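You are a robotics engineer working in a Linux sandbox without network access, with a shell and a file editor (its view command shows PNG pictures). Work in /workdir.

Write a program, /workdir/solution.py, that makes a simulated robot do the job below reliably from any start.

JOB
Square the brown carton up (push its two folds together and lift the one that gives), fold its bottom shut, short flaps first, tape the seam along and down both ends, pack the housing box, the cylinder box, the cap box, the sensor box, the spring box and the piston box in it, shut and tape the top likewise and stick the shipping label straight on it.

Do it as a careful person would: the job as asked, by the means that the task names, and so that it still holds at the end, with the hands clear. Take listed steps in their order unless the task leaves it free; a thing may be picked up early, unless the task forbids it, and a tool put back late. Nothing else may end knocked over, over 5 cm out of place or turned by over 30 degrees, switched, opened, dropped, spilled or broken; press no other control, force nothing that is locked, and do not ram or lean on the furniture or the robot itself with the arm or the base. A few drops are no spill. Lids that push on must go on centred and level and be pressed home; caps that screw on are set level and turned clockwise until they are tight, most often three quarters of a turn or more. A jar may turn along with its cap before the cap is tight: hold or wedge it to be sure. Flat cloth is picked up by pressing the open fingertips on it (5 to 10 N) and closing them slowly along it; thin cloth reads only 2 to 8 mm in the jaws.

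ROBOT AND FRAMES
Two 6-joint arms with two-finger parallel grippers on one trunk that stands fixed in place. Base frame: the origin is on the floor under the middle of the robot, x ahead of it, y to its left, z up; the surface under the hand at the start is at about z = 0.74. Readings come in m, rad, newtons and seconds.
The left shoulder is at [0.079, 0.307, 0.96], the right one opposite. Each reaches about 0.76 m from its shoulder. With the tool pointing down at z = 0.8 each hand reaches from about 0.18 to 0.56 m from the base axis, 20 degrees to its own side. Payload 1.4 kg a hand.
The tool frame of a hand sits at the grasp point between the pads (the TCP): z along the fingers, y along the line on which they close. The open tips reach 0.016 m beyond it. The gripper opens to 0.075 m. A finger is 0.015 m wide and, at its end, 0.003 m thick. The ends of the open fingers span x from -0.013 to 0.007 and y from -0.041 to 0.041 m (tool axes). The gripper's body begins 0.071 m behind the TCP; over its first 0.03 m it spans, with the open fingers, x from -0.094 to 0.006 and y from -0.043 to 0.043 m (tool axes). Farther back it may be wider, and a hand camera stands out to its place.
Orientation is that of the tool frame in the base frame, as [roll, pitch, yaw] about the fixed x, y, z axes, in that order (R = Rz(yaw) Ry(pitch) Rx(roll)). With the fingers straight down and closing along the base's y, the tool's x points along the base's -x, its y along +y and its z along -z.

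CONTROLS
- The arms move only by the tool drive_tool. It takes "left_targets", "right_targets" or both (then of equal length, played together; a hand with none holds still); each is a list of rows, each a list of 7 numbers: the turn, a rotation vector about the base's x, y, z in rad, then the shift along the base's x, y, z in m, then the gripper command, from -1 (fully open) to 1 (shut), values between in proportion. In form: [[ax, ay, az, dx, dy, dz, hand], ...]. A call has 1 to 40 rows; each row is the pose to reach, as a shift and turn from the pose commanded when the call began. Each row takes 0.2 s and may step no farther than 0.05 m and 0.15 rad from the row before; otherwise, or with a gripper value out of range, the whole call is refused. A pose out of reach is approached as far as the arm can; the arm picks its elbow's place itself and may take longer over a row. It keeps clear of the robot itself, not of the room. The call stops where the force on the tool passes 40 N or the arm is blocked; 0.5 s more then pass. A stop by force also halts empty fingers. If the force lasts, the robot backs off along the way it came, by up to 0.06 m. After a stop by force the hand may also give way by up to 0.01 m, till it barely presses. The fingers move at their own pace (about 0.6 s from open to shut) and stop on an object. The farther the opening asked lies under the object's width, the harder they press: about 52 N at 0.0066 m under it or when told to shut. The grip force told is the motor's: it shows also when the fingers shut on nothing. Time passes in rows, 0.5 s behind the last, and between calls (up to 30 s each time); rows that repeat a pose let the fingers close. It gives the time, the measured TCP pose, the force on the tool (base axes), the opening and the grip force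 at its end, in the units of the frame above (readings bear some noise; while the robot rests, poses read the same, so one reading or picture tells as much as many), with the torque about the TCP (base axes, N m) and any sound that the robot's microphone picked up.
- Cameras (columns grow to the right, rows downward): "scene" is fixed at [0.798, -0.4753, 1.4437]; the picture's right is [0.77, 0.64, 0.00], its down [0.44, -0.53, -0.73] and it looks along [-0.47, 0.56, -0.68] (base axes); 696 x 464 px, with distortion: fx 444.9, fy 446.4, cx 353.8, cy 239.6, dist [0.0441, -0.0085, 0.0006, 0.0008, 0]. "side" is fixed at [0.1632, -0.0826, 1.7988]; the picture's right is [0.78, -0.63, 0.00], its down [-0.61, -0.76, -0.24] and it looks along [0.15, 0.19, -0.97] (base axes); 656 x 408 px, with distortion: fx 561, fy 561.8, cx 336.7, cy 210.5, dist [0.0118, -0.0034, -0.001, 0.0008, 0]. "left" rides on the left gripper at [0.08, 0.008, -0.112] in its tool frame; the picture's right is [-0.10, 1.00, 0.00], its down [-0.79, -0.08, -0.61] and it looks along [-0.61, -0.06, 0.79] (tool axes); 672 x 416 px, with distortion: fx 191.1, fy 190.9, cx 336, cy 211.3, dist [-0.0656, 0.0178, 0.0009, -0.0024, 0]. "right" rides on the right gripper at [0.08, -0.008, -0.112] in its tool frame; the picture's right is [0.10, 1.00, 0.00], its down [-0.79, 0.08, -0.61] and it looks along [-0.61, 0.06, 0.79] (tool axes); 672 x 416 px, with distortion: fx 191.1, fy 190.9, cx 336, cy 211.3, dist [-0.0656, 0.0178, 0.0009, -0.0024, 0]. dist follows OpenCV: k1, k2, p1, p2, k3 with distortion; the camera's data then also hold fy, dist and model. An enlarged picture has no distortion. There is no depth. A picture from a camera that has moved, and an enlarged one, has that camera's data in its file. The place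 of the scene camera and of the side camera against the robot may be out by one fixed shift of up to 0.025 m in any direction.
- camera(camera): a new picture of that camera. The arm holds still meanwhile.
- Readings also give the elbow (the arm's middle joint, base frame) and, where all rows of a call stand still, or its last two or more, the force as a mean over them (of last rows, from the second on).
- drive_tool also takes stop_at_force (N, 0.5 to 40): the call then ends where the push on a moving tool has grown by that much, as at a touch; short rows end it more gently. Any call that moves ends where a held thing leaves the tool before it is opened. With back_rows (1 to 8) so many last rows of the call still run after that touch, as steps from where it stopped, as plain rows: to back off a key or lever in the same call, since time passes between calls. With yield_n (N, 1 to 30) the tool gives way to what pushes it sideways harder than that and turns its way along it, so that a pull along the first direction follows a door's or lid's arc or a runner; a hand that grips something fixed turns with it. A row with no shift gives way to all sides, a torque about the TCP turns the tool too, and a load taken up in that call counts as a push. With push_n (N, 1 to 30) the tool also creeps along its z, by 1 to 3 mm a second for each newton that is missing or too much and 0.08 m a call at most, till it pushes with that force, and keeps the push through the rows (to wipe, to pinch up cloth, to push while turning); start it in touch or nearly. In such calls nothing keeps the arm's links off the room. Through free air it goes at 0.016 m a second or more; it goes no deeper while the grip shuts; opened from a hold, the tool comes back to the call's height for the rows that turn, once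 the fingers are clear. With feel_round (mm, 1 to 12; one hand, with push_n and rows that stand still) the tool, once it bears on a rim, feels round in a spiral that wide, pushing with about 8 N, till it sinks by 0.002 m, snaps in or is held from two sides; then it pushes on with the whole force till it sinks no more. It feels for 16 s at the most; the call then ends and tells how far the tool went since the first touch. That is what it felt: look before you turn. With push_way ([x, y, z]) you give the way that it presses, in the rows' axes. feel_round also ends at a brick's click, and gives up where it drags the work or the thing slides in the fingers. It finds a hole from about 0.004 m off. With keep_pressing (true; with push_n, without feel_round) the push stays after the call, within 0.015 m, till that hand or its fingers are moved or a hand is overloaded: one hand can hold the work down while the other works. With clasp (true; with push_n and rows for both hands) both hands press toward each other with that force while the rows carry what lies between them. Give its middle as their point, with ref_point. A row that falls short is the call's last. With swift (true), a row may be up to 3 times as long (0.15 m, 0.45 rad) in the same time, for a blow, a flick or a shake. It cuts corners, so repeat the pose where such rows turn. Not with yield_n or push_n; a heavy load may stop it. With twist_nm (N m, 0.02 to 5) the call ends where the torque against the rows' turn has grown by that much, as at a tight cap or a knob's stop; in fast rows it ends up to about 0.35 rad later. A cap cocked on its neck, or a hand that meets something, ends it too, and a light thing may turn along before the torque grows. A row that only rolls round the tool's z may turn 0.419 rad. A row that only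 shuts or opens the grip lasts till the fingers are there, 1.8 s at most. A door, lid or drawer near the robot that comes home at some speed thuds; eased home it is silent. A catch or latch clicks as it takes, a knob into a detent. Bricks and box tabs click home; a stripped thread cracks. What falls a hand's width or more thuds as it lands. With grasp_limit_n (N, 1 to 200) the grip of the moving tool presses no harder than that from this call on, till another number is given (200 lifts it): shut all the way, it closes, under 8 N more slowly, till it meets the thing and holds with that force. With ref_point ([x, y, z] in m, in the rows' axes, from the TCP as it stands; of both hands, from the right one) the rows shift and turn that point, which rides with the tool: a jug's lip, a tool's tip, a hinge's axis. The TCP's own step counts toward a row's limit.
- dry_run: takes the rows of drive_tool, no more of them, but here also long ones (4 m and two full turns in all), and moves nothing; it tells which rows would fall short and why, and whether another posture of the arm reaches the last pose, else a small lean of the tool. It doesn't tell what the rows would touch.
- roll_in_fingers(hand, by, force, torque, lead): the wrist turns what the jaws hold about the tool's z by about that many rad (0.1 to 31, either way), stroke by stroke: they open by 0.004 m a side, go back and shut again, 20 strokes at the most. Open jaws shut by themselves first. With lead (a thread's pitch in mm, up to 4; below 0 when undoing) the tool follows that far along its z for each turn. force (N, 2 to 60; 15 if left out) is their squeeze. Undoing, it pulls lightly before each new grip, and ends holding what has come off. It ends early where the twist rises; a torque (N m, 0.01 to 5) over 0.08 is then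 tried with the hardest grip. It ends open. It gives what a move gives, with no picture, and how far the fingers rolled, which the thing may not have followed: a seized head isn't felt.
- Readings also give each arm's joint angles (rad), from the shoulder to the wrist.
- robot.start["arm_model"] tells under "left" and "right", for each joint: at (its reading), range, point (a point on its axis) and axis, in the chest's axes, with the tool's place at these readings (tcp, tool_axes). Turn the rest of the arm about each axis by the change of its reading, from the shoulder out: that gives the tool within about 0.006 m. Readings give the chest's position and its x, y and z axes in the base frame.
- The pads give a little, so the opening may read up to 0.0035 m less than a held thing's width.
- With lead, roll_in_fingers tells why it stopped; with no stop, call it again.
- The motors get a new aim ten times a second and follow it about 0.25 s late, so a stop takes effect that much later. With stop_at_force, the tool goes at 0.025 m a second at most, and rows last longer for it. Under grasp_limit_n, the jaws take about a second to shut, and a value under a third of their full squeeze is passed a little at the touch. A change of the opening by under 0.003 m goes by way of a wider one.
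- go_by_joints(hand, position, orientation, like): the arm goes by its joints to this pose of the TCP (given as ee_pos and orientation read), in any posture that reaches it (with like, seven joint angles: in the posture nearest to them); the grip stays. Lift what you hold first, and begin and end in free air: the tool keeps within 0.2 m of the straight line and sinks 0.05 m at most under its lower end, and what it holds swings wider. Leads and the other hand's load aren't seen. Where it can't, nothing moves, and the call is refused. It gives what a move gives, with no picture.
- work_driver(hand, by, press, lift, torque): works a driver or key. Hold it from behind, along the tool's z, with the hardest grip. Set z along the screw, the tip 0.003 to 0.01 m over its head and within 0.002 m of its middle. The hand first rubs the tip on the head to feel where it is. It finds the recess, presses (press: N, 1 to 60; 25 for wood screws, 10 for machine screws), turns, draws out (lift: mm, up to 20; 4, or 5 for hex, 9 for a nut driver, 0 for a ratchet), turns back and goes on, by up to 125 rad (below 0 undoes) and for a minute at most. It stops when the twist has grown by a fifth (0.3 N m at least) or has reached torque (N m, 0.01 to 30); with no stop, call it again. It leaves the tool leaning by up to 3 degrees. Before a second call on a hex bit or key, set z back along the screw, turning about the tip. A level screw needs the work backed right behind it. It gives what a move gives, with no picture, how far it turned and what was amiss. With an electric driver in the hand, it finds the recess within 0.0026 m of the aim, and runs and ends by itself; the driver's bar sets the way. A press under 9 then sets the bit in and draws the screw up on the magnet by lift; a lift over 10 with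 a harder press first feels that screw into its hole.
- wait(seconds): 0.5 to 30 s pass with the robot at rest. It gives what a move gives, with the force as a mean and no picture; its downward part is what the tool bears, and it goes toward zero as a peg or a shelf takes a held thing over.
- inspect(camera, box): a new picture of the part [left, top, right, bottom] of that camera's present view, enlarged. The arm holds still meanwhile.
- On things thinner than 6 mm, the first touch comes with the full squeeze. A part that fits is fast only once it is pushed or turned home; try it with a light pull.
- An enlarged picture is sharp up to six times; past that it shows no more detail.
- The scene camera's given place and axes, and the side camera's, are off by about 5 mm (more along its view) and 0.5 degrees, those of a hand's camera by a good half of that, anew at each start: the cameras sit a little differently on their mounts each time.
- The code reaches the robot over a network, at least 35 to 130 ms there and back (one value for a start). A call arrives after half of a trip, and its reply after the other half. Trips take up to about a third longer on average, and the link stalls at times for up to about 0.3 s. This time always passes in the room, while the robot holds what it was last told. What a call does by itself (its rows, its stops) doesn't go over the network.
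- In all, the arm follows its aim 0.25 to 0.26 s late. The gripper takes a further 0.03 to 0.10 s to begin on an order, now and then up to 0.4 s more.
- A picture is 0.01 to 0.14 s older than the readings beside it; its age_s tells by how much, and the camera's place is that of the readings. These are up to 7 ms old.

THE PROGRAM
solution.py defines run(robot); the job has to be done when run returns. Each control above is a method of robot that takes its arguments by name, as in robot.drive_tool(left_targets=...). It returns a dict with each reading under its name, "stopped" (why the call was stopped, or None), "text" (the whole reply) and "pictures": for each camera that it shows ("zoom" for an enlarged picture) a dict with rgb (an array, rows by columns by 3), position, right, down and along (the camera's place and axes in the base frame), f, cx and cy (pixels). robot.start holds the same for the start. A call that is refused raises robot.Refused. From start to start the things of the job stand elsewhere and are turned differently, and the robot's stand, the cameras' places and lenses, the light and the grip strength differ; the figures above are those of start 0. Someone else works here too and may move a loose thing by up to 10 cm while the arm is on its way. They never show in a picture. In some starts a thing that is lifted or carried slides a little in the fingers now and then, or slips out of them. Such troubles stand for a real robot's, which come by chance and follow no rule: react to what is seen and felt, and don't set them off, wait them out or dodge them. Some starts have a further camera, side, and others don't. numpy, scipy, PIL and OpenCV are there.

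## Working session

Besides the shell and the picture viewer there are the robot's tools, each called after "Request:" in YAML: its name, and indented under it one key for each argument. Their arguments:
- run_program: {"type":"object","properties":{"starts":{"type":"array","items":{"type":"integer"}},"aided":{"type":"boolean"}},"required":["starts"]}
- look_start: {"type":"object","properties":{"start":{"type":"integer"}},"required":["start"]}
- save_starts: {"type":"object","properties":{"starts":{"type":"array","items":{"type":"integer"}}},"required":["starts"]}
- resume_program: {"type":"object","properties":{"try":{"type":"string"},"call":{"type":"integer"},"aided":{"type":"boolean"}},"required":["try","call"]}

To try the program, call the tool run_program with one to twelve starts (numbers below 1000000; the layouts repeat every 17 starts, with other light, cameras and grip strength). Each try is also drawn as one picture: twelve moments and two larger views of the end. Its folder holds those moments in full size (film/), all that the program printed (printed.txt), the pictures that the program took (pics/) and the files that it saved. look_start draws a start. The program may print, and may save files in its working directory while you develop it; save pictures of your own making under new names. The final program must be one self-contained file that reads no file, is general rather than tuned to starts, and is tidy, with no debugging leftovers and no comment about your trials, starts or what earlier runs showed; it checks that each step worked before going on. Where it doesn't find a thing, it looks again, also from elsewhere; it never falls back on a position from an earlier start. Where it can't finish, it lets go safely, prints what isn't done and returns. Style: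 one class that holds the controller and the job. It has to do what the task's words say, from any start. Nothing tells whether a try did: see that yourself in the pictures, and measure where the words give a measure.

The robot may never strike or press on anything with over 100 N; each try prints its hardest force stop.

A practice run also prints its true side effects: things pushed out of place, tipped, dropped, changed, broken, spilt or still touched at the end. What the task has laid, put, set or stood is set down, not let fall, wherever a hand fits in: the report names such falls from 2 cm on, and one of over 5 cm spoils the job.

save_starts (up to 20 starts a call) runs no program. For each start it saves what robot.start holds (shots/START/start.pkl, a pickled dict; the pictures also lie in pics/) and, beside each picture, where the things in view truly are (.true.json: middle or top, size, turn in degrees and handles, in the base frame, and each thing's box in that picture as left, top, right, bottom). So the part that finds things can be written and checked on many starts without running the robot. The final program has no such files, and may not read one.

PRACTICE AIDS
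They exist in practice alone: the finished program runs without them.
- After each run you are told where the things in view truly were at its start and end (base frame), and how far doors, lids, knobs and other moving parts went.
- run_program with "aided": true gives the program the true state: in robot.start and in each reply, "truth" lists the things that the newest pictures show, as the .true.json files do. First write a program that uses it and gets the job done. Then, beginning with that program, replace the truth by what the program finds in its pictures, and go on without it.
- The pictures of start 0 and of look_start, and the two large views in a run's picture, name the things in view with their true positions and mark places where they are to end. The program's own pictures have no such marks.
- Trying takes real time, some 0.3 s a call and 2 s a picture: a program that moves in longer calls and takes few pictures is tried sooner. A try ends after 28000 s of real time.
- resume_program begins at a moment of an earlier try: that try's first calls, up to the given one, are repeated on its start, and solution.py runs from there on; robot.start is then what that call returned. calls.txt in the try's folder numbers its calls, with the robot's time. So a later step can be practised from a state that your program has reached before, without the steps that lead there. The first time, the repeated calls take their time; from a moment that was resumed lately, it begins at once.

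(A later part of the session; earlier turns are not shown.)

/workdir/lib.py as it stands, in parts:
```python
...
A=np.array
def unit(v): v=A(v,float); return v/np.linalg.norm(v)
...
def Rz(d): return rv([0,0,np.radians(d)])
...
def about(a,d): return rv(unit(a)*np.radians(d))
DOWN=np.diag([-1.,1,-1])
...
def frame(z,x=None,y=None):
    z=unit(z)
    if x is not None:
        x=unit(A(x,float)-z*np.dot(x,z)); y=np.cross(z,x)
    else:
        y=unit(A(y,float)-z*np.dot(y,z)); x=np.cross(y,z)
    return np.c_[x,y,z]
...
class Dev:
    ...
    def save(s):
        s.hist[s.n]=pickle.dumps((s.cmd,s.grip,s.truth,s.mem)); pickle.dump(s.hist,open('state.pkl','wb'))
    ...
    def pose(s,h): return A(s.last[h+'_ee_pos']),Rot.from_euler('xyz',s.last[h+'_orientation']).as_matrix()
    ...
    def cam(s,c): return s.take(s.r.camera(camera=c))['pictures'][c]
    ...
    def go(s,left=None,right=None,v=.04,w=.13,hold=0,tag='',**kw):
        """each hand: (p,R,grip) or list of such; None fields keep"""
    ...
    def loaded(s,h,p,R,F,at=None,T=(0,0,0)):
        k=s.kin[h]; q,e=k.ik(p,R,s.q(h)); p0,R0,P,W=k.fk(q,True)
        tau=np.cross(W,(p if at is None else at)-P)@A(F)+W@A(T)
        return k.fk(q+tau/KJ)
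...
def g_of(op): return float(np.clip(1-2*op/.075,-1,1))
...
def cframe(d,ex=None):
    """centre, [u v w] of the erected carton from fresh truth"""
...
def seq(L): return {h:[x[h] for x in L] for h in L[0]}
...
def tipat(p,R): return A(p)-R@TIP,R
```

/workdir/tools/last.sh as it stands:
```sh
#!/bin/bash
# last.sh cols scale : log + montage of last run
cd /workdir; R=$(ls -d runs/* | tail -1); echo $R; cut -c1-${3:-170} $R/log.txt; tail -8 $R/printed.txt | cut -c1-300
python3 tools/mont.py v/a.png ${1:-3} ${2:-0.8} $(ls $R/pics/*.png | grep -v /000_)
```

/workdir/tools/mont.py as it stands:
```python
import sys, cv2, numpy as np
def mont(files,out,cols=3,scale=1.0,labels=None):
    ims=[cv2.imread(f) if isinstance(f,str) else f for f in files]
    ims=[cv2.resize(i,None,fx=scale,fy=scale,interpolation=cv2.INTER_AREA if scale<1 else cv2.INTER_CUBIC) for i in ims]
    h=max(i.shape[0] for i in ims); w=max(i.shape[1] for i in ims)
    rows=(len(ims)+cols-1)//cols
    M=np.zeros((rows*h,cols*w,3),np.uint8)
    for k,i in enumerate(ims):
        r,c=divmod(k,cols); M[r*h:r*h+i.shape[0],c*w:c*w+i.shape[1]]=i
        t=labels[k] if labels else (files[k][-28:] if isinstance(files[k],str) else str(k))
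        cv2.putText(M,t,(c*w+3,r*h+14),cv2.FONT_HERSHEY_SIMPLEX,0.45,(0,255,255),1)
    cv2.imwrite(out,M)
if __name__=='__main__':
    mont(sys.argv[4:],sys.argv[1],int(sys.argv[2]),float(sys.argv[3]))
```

View /workdir/v/a.png

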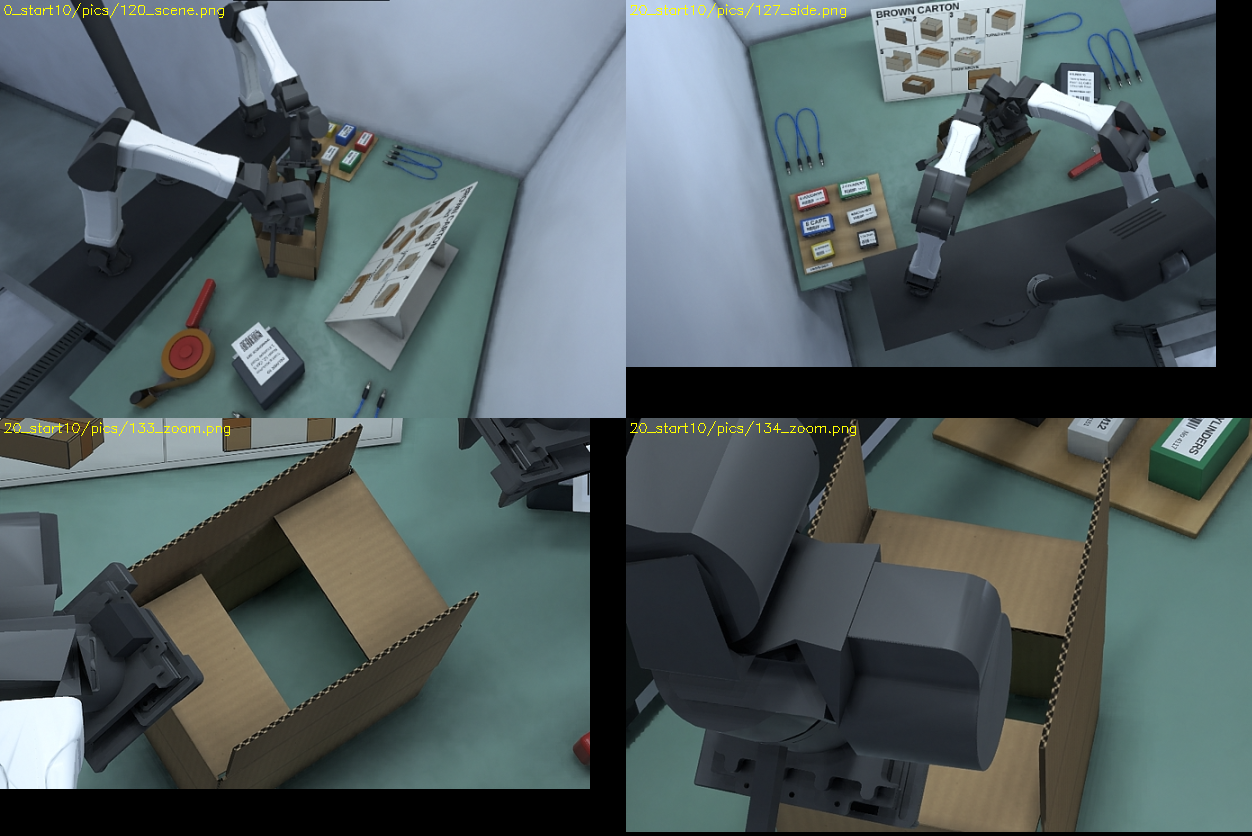

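```bash
cd /workdir
cat > solution.py <<'E'
import sys; sys.path.insert(0,'/workdir')
from lib import *
def run(robot):
    d=Dev(robot,(19,91))
    c,C=cframe(d); u=unit(C[:,0]*[1,1,0]); v=np.cross(Z,u)
    RR={'left':frame(.62*u-.8*Z+.05*v,x=-v),'right':frame(-.4*u+.45*v-.8*Z,x=-v)}
    def P(t,F=5):
        o={}; r=np.interp(t,[30,90],[.062,.055]); t=np.radians(t)
        for h,s,k in(('left',-v,-1),('right',v,1)):
            nr=np.sin(t)*Z-np.cos(t)*s
            p=c-.075*s+.0455*Z+r*(np.sin(t)*s+np.cos(t)*Z)+.007*nr+k*.008*u
            o[h]=(*d.loaded(h,*tipat(p,RR[h]),-F*nr,p),1)
        return o
    o=P(-20,0); d.go(**{h:[(d.pose(h)[0]+.06*Z,),(x[0]+.05*Z,*x[1:]),x] for h,x in o.items()},v=.02)
    for t in(0,10,20,30,45,60,75,90):
        r=d.go(**P(t),hold=1,v=.01,tag=f'to{t}')
        if t in(30,90): d.cam('scene')
        if r['stopped'] or d.truth['brown carton front bottom flap']['now']<t-30: break
    d.go(**seq([P(t,0) for t in range(t,t//3-10,-10)]),hold=2,v=.02,tag='back')
    d.cam('scene'); cframe(d,(c,C))
E
python3 tools/mock.py 19 91
```

```text
mock done
```

Request:
resume_program:
  try: "019_start10"
  call: 91
  aided: true

```text
start 10: the program ran to its end; ended at 165 s after 9 calls; force stops 0; side effects: pk carton back bottom is still touched; pk carton front bottom is still touched; picture: runs/021_start10/film.png
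truly, at the start (base frame, m): brown carton middle [0.342, 0.166, 0.742], turned -91.0 degrees; housing box middle [0.381, 0.54, 0.763], turned -89.0 degrees; brown carton inside top [0.303, 0.167, 0.818], turned -91.0 degrees; cylinder box middle [0.379, 0.41, 0.765], turned -94.0 degrees; cap box middle [0.301, 0.542, 0.766], turned -92.0 degrees; sensor box middle [0.299, 0.412, 0.761], turned -88.0 degrees; spring box middle [0.228, 0.543, 0.762], turned -87.0 degrees; piston box middle [0.226, 0.413, 0.763], turned -93.0 degrees; shipping label middle [0.48, -0.303, 0.815], turned -110.0 degrees; brown carton back bottom flap middle [0.255, 0.018, 0.751], turned to 0.0 degrees (shut 90.0, open 0.0); brown carton back wall middle [0.339, 0.016, 0.751], turned to 178.0 degrees (shut 90.0, open 0.0); brown carton front bottom flap middle [0.259, 0.168, 0.742], turned to 0.1 degrees (shut 90.0, open 0.0); brown carton back top flap middle [0.423, 0.014, 0.751], turned to 0.0 degrees (shut 90.0, open 0.0); brown carton left bottom flap middle [0.263, 0.203, 0.748], turned to 0.0 degrees (shut 90.0, open 0.0); brown carton left wall middle [0.343, 0.201, 0.748], turned to 2.0 degrees (shut 90.0, open 0.0); brown carton front top flap middle [0.426, 0.164, 0.742], turned to 0.1 degrees (shut 90.0, open 0.0)
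truly, at the end (base frame, m): brown carton middle [0.311, -0.003, 0.861], turned -69.0 degrees; housing box middle [0.381, 0.541, 0.763], turned -89.0 degrees; brown carton inside top [0.382, 0.025, 0.901], turned -69.0 degrees; cylinder box middle [0.379, 0.415, 0.765], turned -93.0 degrees; cap box middle [0.301, 0.542, 0.766], turned -92.0 degrees; sensor box middle [0.299, 0.412, 0.761], turned -88.0 degrees; spring box middle [0.228, 0.544, 0.762], turned -87.0 degrees; piston box middle [0.226, 0.414, 0.763], turned -93.0 degrees; shipping label middle [0.48, -0.303, 0.815], turned -110.0 degrees; brown carton front bottom flap middle [0.314, -0.001, 0.945], turned to 5.0 degrees (shut 90.0, open 0.0); brown carton back bottom flap middle [0.451, 0.051, 0.945], turned to 5.0 degrees (shut 90.0, open 0.0); brown carton left bottom flap middle [0.354, 0.099, 0.923], turned to 59.3 degrees (shut 90.0, open 0.0); brown carton back wall middle [0.454, 0.053, 0.861], turned to 90.1 degrees (shut 90.0, open 0.0); brown carton right bottom flap middle [0.411, -0.049, 0.923], turned to 58.7 degrees (shut 90.0, open 0.0); brown carton left wall middle [0.342, 0.129, 0.861], turned to 89.9 degrees (shut 90.0, open 0.0); brown carton right wall middle [0.423, -0.079, 0.861], turned to 89.9 degrees (shut 90.0, open 0.0)
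truly, parts that move: brown carton back bottom flap turns from 90 (shut) to 0 (open) degrees: 0 at the start, 0 to 5.1 on the way, 5 at the end; brown carton back wall turns from 90 (shut) to 0 (open) degrees: 178 at the start, 90.1 to 178 on the way, 90.1 at the end; brown carton front bottom flap turns from 90 (shut) to 0 (open) degrees: 0.1 at the start, -0.2 to 5.2 on the way, 5 at the end; brown carton back top flap turns from 90 (shut) to 0 (open) degrees: 0 at the start, 0 to 0 on the way, 0 at the end; brown carton left bottom flap turns from 90 (shut) to 0 (open) degrees: 0 at the start, 0 to 112.2 on the way, 59.3 at the end; brown carton left wall turns from 90 (shut) to 0 (open) degrees: 2 at the start, 2 to 89.9 on the way, 89.9 at the end; brown carton front top flap turns from 90 (shut) to 0 (open) degrees: 0.1 at the start, 0.1 to 0.1 on the way, 0.1 at the end; brown carton right bottom flap turns from 90 (shut) to 0 (open) degrees: 111.2 at the start, 58.7 to 111.2 on the way, 58.7 at the end
```

```bash
cd /workdir; tools/last.sh 2 0.8 250
```

```text
runs/021_start10
  cframe 8 [379 29 861] u [0.30 -0.96 0.00] w [0.00 0.00 -1.00]
#92  L[470 76 979] e[-1 0 4] F[0 0 2] R[279 -18 978] e[0 0 2] F[1 0 1] 
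#93 to0 L[448 69 983] e[26 8 4] F[12 2 2] R[305 -8 987] e[-22 -4 -10] F[-6 -2 -2] carton[311 -3 861]y-69t90 kbf=5 kw=90.1 fbf=5 lbf=59.3 lw=89.9 rw=89.9
#94 to10 L[446 70 983] e[35 10 7] F[6 0 1] R[306 -8 981] e[-30 -5 -11] F[-7 -2 0] fbf=5.1
#95 to20 L[446 70 983] e[45 11 13] F[10 3 3] R[308 -8 981] e[-35 -5 -4] F[-9 -4 3] carton[312 -2 861]y-69t90 kbf=5.1
#96 to30 L[447 70 983] e[55 11 20] F[10 3 4] R[310 -7 982] e[-40 -5 5] F[-11 -6 7] carton[313 -2 861]y-69t90
#98 to45 L[452 72 983] e[69 13 34] F[11 5 7] R[314 -6 981] e[-40 -2 21] F[-13 -9 12] carton[318 0 861]y-69t90 fbf=5.2
#99 back L[447 70 983] e[11 5 2] F[1 0 0] R[305 -8 981] e[-9 -2 0] F[-2 -1 2] carton[311 -3 861]y-69t90 kbf=5 fbf=5
  cframe 8 [382 25 861] u [0.36 -0.93 0.00] w [-0.00 -0.00 -1.00]
```

View /workdir/v/a.png

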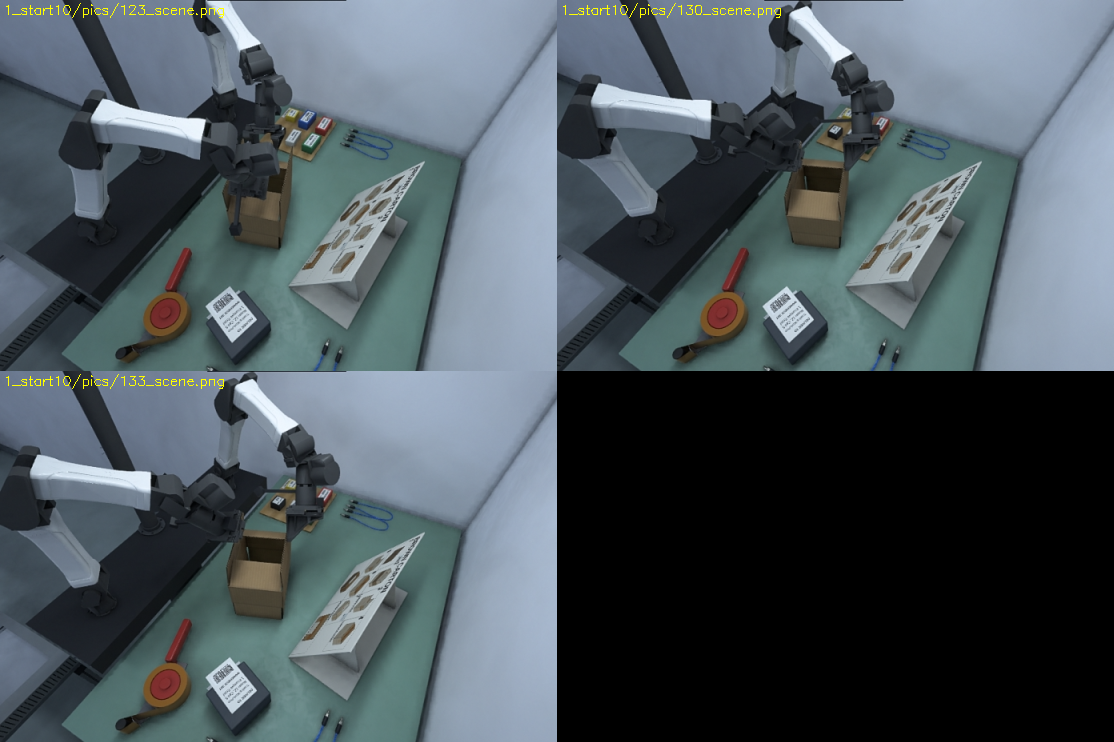

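```bash
cd /workdir
tail -1 runs/020*/calls.txt
python3 - <<'E'
s=open('/workdir/solution.py').read()
s=s.replace("(19,91)","(20,101)").replace("    c,C=cframe(d);","    d.cam('side'); c,C=cframe(d);").replace("(d.pose(h)[0]+.06*Z,),","(A([.36,.17 if h=='left' else -.12,1.02]),),").replace("        if t in(30,90): d.cam('scene')\n","")
s+='''    c,C=cframe(d,(c,C)); u=unit(C[:,0]*[1,1,0]); v=np.cross(Z,u)
    RL=frame(.57*u-.82*Z,x=-u)
    d.go(left=(d.pose('left')[0]+.03*Z,),right=[(d.pose('right')[0]+.03*Z-.02*v,),(A([.28,-.3,.95]),DOWN,-1)])
    H=c+.049*Z-.06*u
    d.go(left=(*tipat(H+.08*Z,RL),-1))
    d.go(left=[(*tipat(H+.04*Z,RL),-1),(*d.loaded('left',*tipat(H+.02*Z,RL),-8*Z),-1),(*d.loaded('left',*tipat(H,RL),-10*Z),g_of(.05))],v=.008,hold=3,tag='hold')
    d.go(left=d.loaded('left',*tipat(H,RL),-15*Z),v=.008,hold=3,tag='hold15')
    d.cam('right'); g=d.truth['red tape gun']; G=Rz(g['yaw'])
    Rg=frame([np.sin(.349),0,-np.cos(.349)],x=X); pg=A([-.045,-.0175,-.005]); p=A(g['centre'])+G@pg
    d.go(right=[(p+.08*Z,G@Rg,-1),(p,)],hold=2,v=.03); d.go(right=(p,None,1),hold=4); d.go(right=(p+.16*Z,),v=.02)
    d.mem.update(pg=pg,Rg=Rg); d.cam('scene'); cframe(d,(c,C)); d.save()
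'''
open('/workdir/solution.py','w').write(s)
E
python3 tools/mock.py 20 101
```

```text
101 179.9 s inspect
#103 right row 1/20 margin 2 [17 26 67 86 55 -89]
mock done
```

Request:
resume_program:
  try: "020_start10"
  call: 101
  aided: true

```text
start 10: the program ran to its end; ended at 218 s after 21 calls; force stops 0; side effects: pk gun is still touched; pk carton back bottom is still touched; picture: runs/022_start10/film.png
truly, at the start (base frame, m): brown carton middle [0.342, 0.166, 0.742], turned -91.0 degrees; housing box middle [0.381, 0.54, 0.763], turned -89.0 degrees; brown carton inside top [0.303, 0.167, 0.818], turned -91.0 degrees; cylinder box middle [0.379, 0.41, 0.765], turned -94.0 degrees; cap box middle [0.301, 0.542, 0.766], turned -92.0 degrees; sensor box middle [0.299, 0.412, 0.761], turned -88.0 degrees; spring box middle [0.228, 0.543, 0.762], turned -87.0 degrees; piston box middle [0.226, 0.413, 0.763], turned -93.0 degrees; shipping label middle [0.48, -0.303, 0.815], turned -110.0 degrees; brown carton back bottom flap middle [0.255, 0.018, 0.751], turned to 0.0 degrees (shut 90.0, open 0.0); brown carton back wall middle [0.339, 0.016, 0.751], turned to 178.0 degrees (shut 90.0, open 0.0); brown carton front bottom flap middle [0.259, 0.168, 0.742], turned to 0.1 degrees (shut 90.0, open 0.0); brown carton back top flap middle [0.423, 0.014, 0.751], turned to 0.0 degrees (shut 90.0, open 0.0); brown carton left bottom flap middle [0.263, 0.203, 0.748], turned to 0.0 degrees (shut 90.0, open 0.0); brown carton left wall middle [0.343, 0.201, 0.748], turned to 2.0 degrees (shut 90.0, open 0.0); brown carton front top flap middle [0.426, 0.164, 0.742], turned to 0.1 degrees (shut 90.0, open 0.0)
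truly, at the end (base frame, m): brown carton middle [0.232, -0.058, 0.862], turned -50.0 degrees; housing box middle [0.381, 0.541, 0.763], turned -89.0 degrees; brown carton inside top [0.291, -0.009, 0.901], turned -50.0 degrees; cylinder box middle [0.379, 0.415, 0.765], turned -93.0 degrees; cap box middle [0.301, 0.542, 0.766], turned -92.0 degrees; sensor box middle [0.299, 0.412, 0.761], turned -88.0 degrees; spring box middle [0.228, 0.544, 0.762], turned -87.0 degrees; piston box middle [0.226, 0.414, 0.763], turned -93.0 degrees; shipping label middle [0.48, -0.303, 0.815], turned -110.0 degrees; brown carton left bottom flap middle [0.244, 0.045, 0.902], turned to 91.8 degrees (shut 90.0, open 0.0); red tape gun middle [0.295, -0.341, 0.914], turned -76.0 degrees; brown carton back bottom flap middle [0.351, 0.035, 0.945], turned to 3.8 degrees (shut 90.0, open 0.0); brown carton left wall middle [0.221, 0.075, 0.861], turned to 88.1 degrees (shut 90.0, open 0.0); brown carton back wall middle [0.353, 0.036, 0.861], turned to 91.9 degrees (shut 90.0, open 0.0); brown carton front bottom flap middle [0.253, -0.041, 0.934], turned to 45.7 degrees (shut 90.0, open 0.0); brown carton right bottom flap middle [0.34, -0.067, 0.905], turned to 87.8 degrees (shut 90.0, open 0.0)
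truly, parts that move: brown carton back bottom flap turns from 90 (shut) to 0 (open) degrees: 0 at the start, 0 to 14.7 on the way, 3.8 at the end; brown carton back wall turns from 90 (shut) to 0 (open) degrees: 178 at the start, 91.8 to 178 on the way, 91.9 at the end; brown carton front bottom flap turns from 90 (shut) to 0 (open) degrees: 0.1 at the start, -0.2 to 90.3 on the way, 45.7 at the end; brown carton back top flap turns from 90 (shut) to 0 (open) degrees: 0 at the start, 0 to 0 on the way, 0 at the end; brown carton left bottom flap turns from 90 (shut) to 0 (open) degrees: 0 at the start, 0 to 171.2 on the way, 91.8 at the end; brown carton left wall turns from 90 (shut) to 0 (open) degrees: 2 at the start, 2 to 88.2 on the way, 88.1 at the end; brown carton front top flap turns from 90 (shut) to 0 (open) degrees: 0.1 at the start, 0.1 to 0.1 on the way, 0.1 at the end; brown carton right bottom flap turns from 90 (shut) to 0 (open) degrees: 111.2 at the start, 87.8 to 164.9 on the way, 87.8 at the end
```

```bash
cd /workdir; tools/last.sh 2 0.8 250
```

```text
runs/022_start10
  cframe 8 [382 29 861] u [0.30 -0.96 -0.00] w [-0.00 0.00 -1.00]
#103  L[473 77 977] e[-1 1 1] F[5 0 2] R[281 -18 978] e[0 0 3] F[1 0 0] kw=92.6
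#104 to0 L[444 68 980] e[19 7 1] F[5 2 0] R[313 -6 991] e[-16 -2 -6] F[-4 -2 -1] carton[305 6 861]y-71t90 kbf=8 fbf=9.8
#105 to10 L[439 67 980] e[26 7 4] F[6 0 2] R[320 -3 992] e[-18 0 0] F[-6 -2 0] carton[304 6 861]y-71t90 kbf=10.6 fbf=12.9
#106 to20 L[436 66 980] e[33 7 10] F[6 2 3] R[327 -1 990] e[-18 2 5] F[-5 -2 2] kbf=12.7 fbf=18.8
#107 to30 L[431 64 979] e[37 6 16] F[7 1 3] R[337 2 985] e[-15 5 8] F[-6 -2 2] carton[302 5 861]y-71t90 kbf=14.7 fbf=29.2
#108 to45 L[416 66 955] e[31 7 6] F[5 2 0] R[340 0 964] e[-17 3 4] F[-4 -1 2] carton[283 -13 861]y-64t90 kbf=7.9 fbf=54.8
#109 to60 L[407 68 936] e[28 8 3] F[7 1 1] R[342 -1 947] e[-16 3 7] F[-8 -3 2] carton[277 -22 861]y-61t90 kbf=4.6 fbf=69.9
#110 to75 L[408 68 926] e[28 6 8] F[5 3 2] R[344 1 933] e[-10 7 12] F[-2 -2 5] carton[277 -23 861]y-61t90 kbf=2.2 fbf=81.5 rbf=88.8
#111 to90 L[409 68 918] e[24 4 14] F[2 4 3] R[346 2 921] e[-2 10 19] F[-5 -4 5] kbf=2.1 fbf=90.3 rbf=90.3
#112 back L[422 61 976] e[-1 1 0] F[-2 0 -1] R[334 -1 978] e[3 1 2] F[2 0 0] carton[261 -32 861]y-61t90 kbf=1.4 fbf=45.9
  cframe 8 [329 2 861] u [0.47 -0.88 0.00] w [0.00 0.00 -1.00]
  cframe 8 [329 2 861] u [0.47 -0.88 0.00] w [0.00 0.00 -1.00]
#114  L[422 61 1002] e[0 0 -4] F[-1 0 -1] R[282 -299 953] e[2 1 3] F[-4 -1 -2] 
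#115  L[298 63 1004] e[1 0 1] F[3 -1 2] carton[240 -51 861]y-50t90 fbf=45.8
#116 hold L[291 76 930] e[20 -14 39] F[-4 3 22] carton[232 -58 862]y-50t90 kbf=3.8 kw=91.8 fbf=45.7 lbf=91.8 lw=88.2 rbf=87.8
#117 hold15 L[291 77 926] e[34 -27 49] F[-3 4 22] 
#119  R[277 -304 766] e[0 1 2] F[0 0 2] 
#120  R[276 -305 766] e[0 0 2] F[0 -1 3] op21.9 kw=91.9 lw=88.1 gun[303 -346 770]y-76t2
#121  R[270 -302 914] e[-7 4 -10] F[0 1 -6] op21.8 gun[295 -341 914]y-76t3
  cframe 7 [292 -11 861] u [0.63 -0.78 0.00] w [-0.00 -0.00 -1.00]
```

View /workdir/v/a.png

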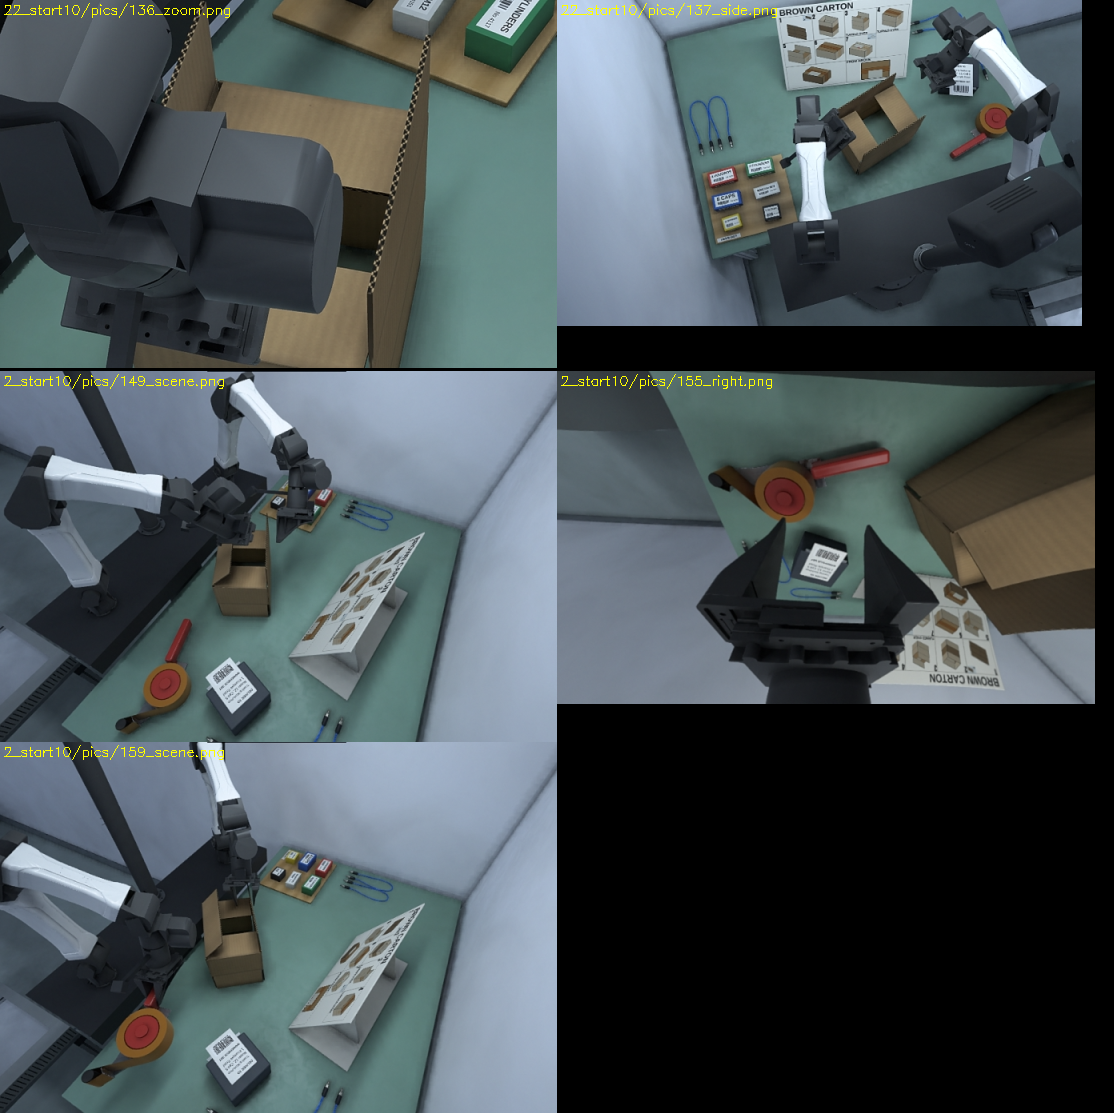

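```bash
cd /workdir
cat >> lib.py <<'E'
FLAT=(A([.007,0,.016]),A([.007,0,-.009])); SLOPE=(A([-.008,0,.016]),A([-.028,0,.002]))
def ramp(d,h,H,s,R,edge,t,k=1,lift=0):
    """H hinge point, s inward; tool edge on the flap's rim at flap angle t"""
    a=np.radians(t); e=np.sin(a)*s+np.cos(a)*Z; nr=np.sin(a)*Z-np.cos(a)*s
    p=H+.075*e+.0035*nr; p=p+nr*max(0,-(R@(edge[0]-edge[1]))@nr)+lift*Z
    F=k*(np.interp(t,[0,15,45],[1,3,1])*s-np.interp(t,[15,50],[10,6])*Z)
    return d.loaded(h,p-R@edge[1],R,F,p)
E
cat > solution.py <<'E'
import sys; sys.path.insert(0,'/workdir')
from lib import *
def run(robot):
    d=Dev(robot,(20,101))
    d.go(right=[(A([.36,-.2,1.0]),),(A([.28,-.3,.95]),DOWN,-1)]); d.cam('scene')
    for s in(1,-1):
        c,C=cframe(d); u=unit(C[:,0]*[1,1,0]); v=np.cross(Z,u)
        R,edge=(frame(.35*u+.1*v-Z,x=-v),SLOPE) if s>0 else (frame(.6*v+.35*u-.7*Z,x=-v),FLAT)
        P=lambda t,k=1,lift=0:(*ramp(d,'left',c-.075*s*v+.0455*Z,s*v,R,edge,t,k,lift),1)
        d.go(left=[(A([.33,.15,1.02]),R),P(0,0,.04),P(0,0,.005)],v=.02)
        for t in(0,10,20,30,45,60,75,90): d.go(left=P(t),hold=1,v=.01,tag=f'to{t}')
        d.go(left=[P(t,0) for t in(75,60,45)]+[P(45,0,.05)],v=.02,tag='back'); d.cam('scene')
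    c,C=cframe(d,(c,C)); u=unit(C[:,0]*[1,1,0]); v=np.cross(Z,u)
    RL=frame(.57*u-.82*Z,x=-u)
    H=c+.049*Z-.06*u
    d.go(left=(*tipat(H+.08*Z,RL),-1))
    d.go(left=[(*tipat(H+.04*Z,RL),-1),(*d.loaded('left',*tipat(H+.02*Z,RL),-4*Z),-1),(*d.loaded('left',*tipat(H,RL),-8*Z),g_of(.05))],v=.008,hold=3,tag='hold')
    d.go(left=d.loaded('left',*tipat(H,RL),-13*Z),v=.008,hold=3,tag='hold13')
    d.cam('right'); g=d.truth['red tape gun']; G=Rz(g['yaw'])
    Rg=frame([np.sin(.349),0,-np.cos(.349)],x=X); pg=A([-.045,-.0175,-.005]); p=A(g['centre'])+G@pg
    d.go(right=[(p+.08*Z,G@Rg,-1),(p,)],hold=2,v=.03); d.go(right=(p,None,1),hold=4); d.go(right=(p+.16*Z,),v=.02)
    d.mem.update(pg=pg,Rg=Rg); d.cam('scene'); cframe(d,(c,C)); d.save()
E
python3 tools/mock.py 20 101
```

```text
#102 right row 3/18 margin 2 [8 12 88 86 56 -101]
mock done
```

Request:
resume_program:
  try: "020_start10"
  call: 101
  aided: true

```text
start 10: the program ran to its end; ended at 237 s after 32 calls; force stops 0; side effects: pk carton left bottom is still touched; pk gun is still touched; picture: runs/023_start10/film.png
truly, at the start (base frame, m): brown carton middle [0.342, 0.166, 0.742], turned -91.0 degrees; housing box middle [0.381, 0.54, 0.763], turned -89.0 degrees; brown carton inside top [0.303, 0.167, 0.818], turned -91.0 degrees; cylinder box middle [0.379, 0.41, 0.765], turned -94.0 degrees; cap box middle [0.301, 0.542, 0.766], turned -92.0 degrees; sensor box middle [0.299, 0.412, 0.761], turned -88.0 degrees; spring box middle [0.228, 0.543, 0.762], turned -87.0 degrees; piston box middle [0.226, 0.413, 0.763], turned -93.0 degrees; shipping label middle [0.48, -0.303, 0.815], turned -110.0 degrees; brown carton back bottom flap middle [0.255, 0.018, 0.751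], turned to 0.0 degrees (shut 90.0, open 0.0); brown carton back wall middle [0.339, 0.016, 0.751], turned to 178.0 degrees (shut 90.0, open 0.0); brown carton front bottom flap middle [0.259, 0.168, 0.742], turned to 0.1 degrees (shut 90.0, open 0.0); brown carton back top flap middle [0.423, 0.014, 0.751], turned to 0.0 degrees (shut 90.0, open 0.0); brown carton left bottom flap middle [0.263, 0.203, 0.748], turned to 0.0 degrees (shut 90.0, open 0.0); brown carton left wall middle [0.343, 0.201, 0.748], turned to 2.0 degrees (shut 90.0, open 0.0); brown carton front top flap middle [0.426, 0.164, 0.742], turned to 0.1 degrees (shut 90.0, open 0.0)
truly, at the end (base frame, m): brown carton middle [0.242, 0.002, 0.861], turned -52.0 degrees; housing box middle [0.381, 0.541, 0.763], turned -89.0 degrees; brown carton inside top [0.302, 0.049, 0.901], turned -52.0 degrees; cylinder box middle [0.379, 0.415, 0.765], turned -93.0 degrees; cap box middle [0.301, 0.542, 0.766], turned -92.0 degrees; sensor box middle [0.299, 0.412, 0.761], turned -88.0 degrees; spring box middle [0.228, 0.544, 0.762], turned -87.0 degrees; piston box middle [0.226, 0.414, 0.763], turned -93.0 degrees; shipping label middle [0.48, -0.303, 0.815], turned -110.0 degrees; brown carton left bottom flap middle [0.254, 0.108, 0.883], turned to 122.6 degrees (shut 90.0, open 0.0); brown carton left wall middle [0.236, 0.135, 0.861], turned to 87.4 degrees (shut 90.0, open 0.0); red tape gun middle [0.295, -0.34, 0.916], turned -77.0 degrees; brown carton back wall middle [0.367, 0.091, 0.861], turned to 92.6 degrees (shut 90.0, open 0.0); brown carton front bottom flap middle [0.25, 0.008, 0.944], turned to 15.2 degrees (shut 90.0, open 0.0); brown carton back bottom flap middle [0.368, 0.092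, 0.945], turned to -1.4 degrees (shut 90.0, open 0.0); brown carton left top flap middle [0.236, 0.134, 0.782], turned to 1.0 degrees (shut 90.0, open 0.0)
truly, parts that move: brown carton back bottom flap turns from 90 (shut) to 0 (open) degrees: 0 at the start, -1.5 to 1.6 on the way, -1.4 at the end; brown carton back wall turns from 90 (shut) to 0 (open) degrees: 178 at the start, 89.6 to 178 on the way, 92.6 at the end; brown carton front bottom flap turns from 90 (shut) to 0 (open) degrees: 0.1 at the start, -0.2 to 34.3 on the way, 15.2 at the end; brown carton back top flap turns from 90 (shut) to 0 (open) degrees: 0 at the start, -0.7 to 0 on the way, -0.7 at the end; brown carton left bottom flap turns from 90 (shut) to 0 (open) degrees: 0 at the start, 0 to 122.6 on the way, 122.6 at the end; brown carton left wall turns from 90 (shut) to 0 (open) degrees: 2 at the start, 2 to 90.4 on the way, 87.4 at the end; brown carton front top flap turns from 90 (shut) to 0 (open) degrees: 0.1 at the start, -2.5 to 0.1 on the way, -0.2 at the end; brown carton right bottom flap turns from 90 (shut) to 0 (open) degrees: 87.8 at the start, 87.4 to 87.8 on the way, 87.4 at the end
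```

```bash
cd /workdir; tools/last.sh 3 0.6 200
```

```text
runs/023_start10
#102  R[282 -300 951] e[1 0 1] F[-4 2 -1] kw=92.6
  cframe 7 [381 28 861] u [0.28 -0.96 -0.00] w [-0.00 -0.00 -1.00]
#104  L[279 -2 990] e[0 0 3] F[3 -2 3] 
#105 to0 L[271 14 962] e[3 -7 13] F[0 -2 5] carton[309 9 861]y-72t90 fbf=4.1
#106 to10 L[286 22 955] e[-2 -3 6] F[-1 0 3] carton[328 17 861]y-75t90 fbf=2.7 ftf=-1.4 lbf=91.8 rbf=87.7
#107 to20 L[300 25 955] e[-2 -2 7] F[-2 0 2] carton[341 21 861]y-75t90 fbf=3 lw=87.5
#108 to30 L[308 26 955] e[-4 -2 9] F[-2 1 3] carton[349 21 861]y-76t90 fbf=3.7
#109 to45 L[322 23 955] e[-3 -4 16] F[-4 2 5] carton[359 19 861]y-76t90 fbf=6.1 lbf=91.7 lw=88.5 rw=88.5
#110 to60 L[334 23 954] e[-1 -6 24] F[-4 1 8] carton[365 18 861]y-76t90 fbf=10.9 ftf=-2.3 lw=88.7 rw=88.7
#111 to75 L[346 23 951] e[4 -9 33] F[-4 1 12] carton[367 16 861]y-76t90 fbf=18.1 ftf=-2.5 lw=89.8 rw=89.8
#112 to90 L[358 24 931] e[11 -9 26] F[-2 1 8] carton[374 20 861]y-78t90 fbf=34.3 ftf=0 lbf=91.6 lw=89.6 rbf=87.6 rw=89.6
#113 back L[329 13 1010] e[-2 0 -1] F[-1 0 -3] carton[380 19 861]y-78t90 fbf=15.4 lw=90.4 rw=90.4
  cframe 7 [455 35 861] u [0.20 -0.98 0.00] w [-0.00 -0.00 -1.00]
#115  L[541 50 991] e[-3 -1 7] F[6 -3 2] kw=89.6
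#116 to0 L[500 72 912] e[0 1 3] F[0 1 0] carton[326 -2 861]y-66t90 kbf=1.6 ktf=0.6 kw=92.6 lbf=91.5 lw=87.4 rbf=87.5 rw=87.4
#117 to10 L[483 69 907] e[2 1 -1] F[3 0 1] carton[311 -10 861]y-64t90 rbf=87.4
#118 to20 L[469 66 908] e[1 2 -1] F[3 -1 1] carton[300 -17 861]y-63t90
#119 to30 L[464 61 911] e[-1 1 -2] F[2 -1 0] carton[293 -21 861]y-63t90
#120 to45 L[463 57 915] e[0 2 -1] F[2 -1 0] carton[287 -25 861]y-62t90
#121 to60 L[456 54 911] e[1 2 1] F[2 0 1] carton[280 -29 861]y-61t90 kbf=1.5
#122 to75 L[446 52 898] e[1 1 -1] F[3 -1 0] carton[271 -33 861]y-61t90
#123 to90 L[442 51 890] e[4 0 4] F[4 0 2] carton[267 -36 861]y-61t90 kbf=1.4 ktf=0.7
#124 back L[491 40 1007] e[-1 -1 -4] F[-4 2 -3] kbf=1.1 fbf=15.3
  cframe 7 [336 -2 861] u [0.46 -0.89 -0.00] w [0.00 0.00 -1.00]
#126  L[306 57 1004] e[2 -2 1] F[-1 1 -2] carton[252 -47 861]y-54t90 kbf=1.3
#127 hold L[290 74 907] e[6 -7 10] F[0 -1 2] carton[254 -31 861]y-58t90 kbf=-1.5 fbf=15.2 lbf=117
#128 hold13 L[274 88 889] e[5 -6 6] F[1 0 1] carton[242 2 861]y-52t90 lbf=122
#130  R[278 -304 764] e[1 1 0] F[1 0 2] kbf=-1.4
#131  R[277 -305 764] e[0 0 0] F[0 0 1] op21.8 lbf=123 gun[303 -346 770]y-76t2
#132  R[269 -300 914] e[-8 6 -10] F[0 -1 -6] op21.8 gun[295 -340 916]y-77t3
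  cframe 7 [304 46 861] u [0.60 -0.80 -0.00] w [-0.00 -0.00 -1.00]
```

View /workdir/v/a.png

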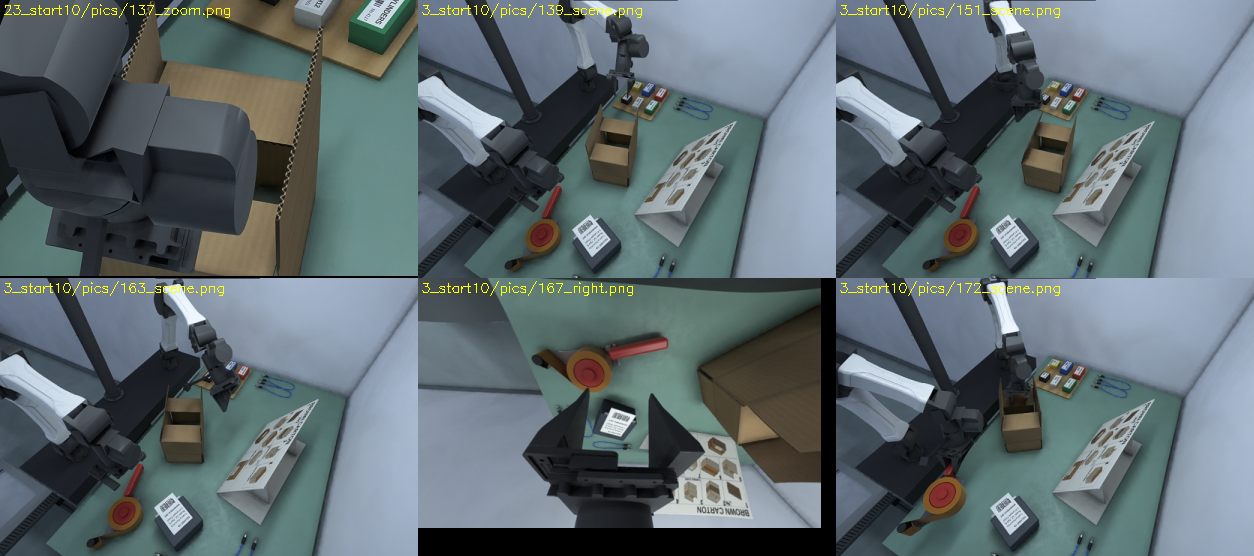

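```bash
cd /workdir
cat > solution.py <<'E'
import sys; sys.path.insert(0,'/workdir')
from lib import *
def run(robot):
    d=Dev(robot,(20,101)); d.cam('side')
    c,C=cframe(d); u=unit(C[:,0]*[1,1,0]); v=np.cross(Z,u)
    RL=frame(.57*u-.82*Z,x=-u); RR=frame(-.4*u+.45*v-.8*Z,x=-v)
    H=c+.075*v+.0455*Z-.02*u; pl=H+.06*Z+.002*v
    def P(t,F=5):
        r=np.interp(t,[30,90],[.062,.055]); t=np.radians(t); nr=np.sin(t)*Z-np.cos(t)*v
        p=c-.075*v+.0455*Z+r*(np.sin(t)*v+np.cos(t)*Z)+.007*nr+.01*u
        return (*d.loaded('right',*tipat(p,RR),-F*nr,p),1)
    x=P(-20,0)
    d.go(left=[(pl+.05*Z,RL,0),(pl,),(pl,RL,1)],right=[(A([.33,-.14,1.0]),),(x[0]+.02*Z,RR,1),x],v=.02,hold=3)
    for t in(0,20,45,60,75,90): d.go(right=P(t),left=d.loaded('left',pl,RL,-5*np.cos(np.radians(t))*v-3*Z),v=.01,tag=f'to{t}')
    d.go(left=(pl,RL),right=[P(t,0) for t in(75,60,45,30)]+[(x[0]+.02*Z,),(A([.28,-.3,.95]),DOWN,-1)],v=.02,tag='back')
    def Q(t,k=1,r=.06): T=about(u,t); return d.loaded('left',H+T@(r*Z+.002*v),T@RL,-5*k*Z,H,.4*k*u)
    for t in(15,30,50,70): d.go(left=Q(t),w=.08,tag=f'far{t}')
    d.cam('scene')
    d.go(left=[Q(55,.5),Q(38,0),(None,None,.4),(None,None,.4),(None,None,.4),Q(38,0,.12)],v=.02)
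    c,C=cframe(d,(c,C)); u=unit(C[:,0]*[1,1,0]); v=np.cross(Z,u)
    H=c+.049*Z-.06*u
    d.go(left=(*tipat(H+.08*Z+.005*v,RL),-1))
    d.go(left=[(*tipat(H+.04*Z+.005*v,RL),-1),(*d.loaded('left',*tipat(H+.02*Z,RL),-4*Z),-1),(*d.loaded('left',*tipat(H,RL),-8*Z),g_of(.05))],v=.008,hold=3,tag='hold')
    d.go(left=d.loaded('left',*tipat(H,RL),-13*Z),v=.008,hold=3,tag='hold13')
    d.cam('right'); g=d.truth['red tape gun']; G=Rz(g['yaw'])
    Rg=frame([np.sin(.349),0,-np.cos(.349)],x=X); pg=A([-.045,-.0175,-.005]); p=A(g['centre'])+G@pg
    d.go(right=[(p+.08*Z,G@Rg,-1),(p,)],hold=2,v=.03); d.go(right=(p,None,1),hold=4); d.go(right=(p+.16*Z,),v=.02)
    d.mem.update(pg=pg,Rg=Rg); d.cam('scene'); cframe(d,(c,C)); d.save()
E
python3 tools/mock.py 20 101
```

```text
#103 right row 1/26 margin 2 [16 28 66 86 55 -90]
mock done
```

Request:
resume_program:
  try: "020_start10"
  call: 101
  aided: true

```text
start 10: the program ran to its end; ended at 224 s after 23 calls; force stops 0; side effects: pk carton is still touched; pk carton left bottom is still touched; pk carton front bottom is still touched; pk gun is still touched; picture: runs/024_start10/film.png
truly, at the start (base frame, m): brown carton middle [0.342, 0.166, 0.742], turned -91.0 degrees; housing box middle [0.381, 0.54, 0.763], turned -89.0 degrees; brown carton inside top [0.303, 0.167, 0.818], turned -91.0 degrees; cylinder box middle [0.379, 0.41, 0.765], turned -94.0 degrees; cap box middle [0.301, 0.542, 0.766], turned -92.0 degrees; sensor box middle [0.299, 0.412, 0.761], turned -88.0 degrees; spring box middle [0.228, 0.543, 0.762], turned -87.0 degrees; piston box middle [0.226, 0.413, 0.763], turned -93.0 degrees; shipping label middle [0.48, -0.303, 0.815], turned -110.0 degrees; brown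 carton back bottom flap middle [0.255, 0.018, 0.751], turned to 0.0 degrees (shut 90.0, open 0.0); brown carton back wall middle [0.339, 0.016, 0.751], turned to 178.0 degrees (shut 90.0, open 0.0); brown carton front bottom flap middle [0.259, 0.168, 0.742], turned to 0.1 degrees (shut 90.0, open 0.0); brown carton back top flap middle [0.423, 0.014, 0.751], turned to 0.0 degrees (shut 90.0, open 0.0); brown carton left bottom flap middle [0.263, 0.203, 0.748], turned to 0.0 degrees (shut 90.0, open 0.0); brown carton left wall middle [0.343, 0.201, 0.748], turned to 2.0 degrees (shut 90.0, open 0.0); brown carton front top flap middle [0.426, 0.164, 0.742], turned to 0.1 degrees (shut 90.0, open 0.0)
truly, at the end (base frame, m): brown carton middle [0.321, 0.009, 0.857], turned -71.0 degrees; housing box middle [0.381, 0.541, 0.763], turned -89.0 degrees; brown carton inside top [0.392, 0.034, 0.899], turned -71.0 degrees; cylinder box middle [0.379, 0.415, 0.765], turned -93.0 degrees; cap box middle [0.301, 0.542, 0.766], turned -92.0 degrees; sensor box middle [0.299, 0.412, 0.761], turned -88.0 degrees; spring box middle [0.228, 0.544, 0.762], turned -87.0 degrees; piston box middle [0.226, 0.414, 0.763], turned -93.0 degrees; shipping label middle [0.48, -0.303, 0.815], turned -110.0 degrees; brown carton left bottom flap middle [0.368, 0.101, 0.895], turned to 99.6 degrees (shut 90.0, open 0.0); red tape gun middle [0.297, -0.34, 0.914], turned -77.0 degrees; brown carton front bottom flap middle [0.34, 0.016, 0.934], turned to 37.2 degrees (shut 90.0, open 0.0); brown carton left wall middle [0.358, 0.137, 0.859], turned to 87.9 degrees (shut 90.0, open 0.0); brown carton back bottom flap middle [0.453, 0.049, 0.943], turned to 20.6 degrees (shut 90.0, open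 0.0); brown carton left top flap middle [0.36, 0.138, 0.779], turned to -0.2 degrees (shut 90.0, open 0.0); brown carton back wall middle [0.467, 0.054, 0.862], turned to 92.1 degrees (shut 90.0, open 0.0)
truly, parts that move: brown carton back bottom flap turns from 90 (shut) to 0 (open) degrees: 0 at the start, -1.8 to 42.3 on the way, 20.6 at the end; brown carton back wall turns from 90 (shut) to 0 (open) degrees: 178 at the start, 91.2 to 178 on the way, 92.1 at the end; brown carton front bottom flap turns from 90 (shut) to 0 (open) degrees: 0.1 at the start, -0.2 to 76.2 on the way, 37.2 at the end; brown carton back top flap turns from 90 (shut) to 0 (open) degrees: 0 at the start, 0 to 0 on the way, 0 at the end; brown carton left bottom flap turns from 90 (shut) to 0 (open) degrees: 0 at the start, 0 to 99.6 on the way, 99.6 at the end; brown carton left wall turns from 90 (shut) to 0 (open) degrees: 2 at the start, 2 to 88.8 on the way, 87.9 at the end; brown carton front top flap turns from 90 (shut) to 0 (open) degrees: 0.1 at the start, -34.4 to 0.1 on the way, -34.4 at the end; brown carton right bottom flap turns from 90 (shut) to 0 (open) degrees: 87.8 at the start, 87.4 to 88.2 on the way, 87.4 at the end
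```

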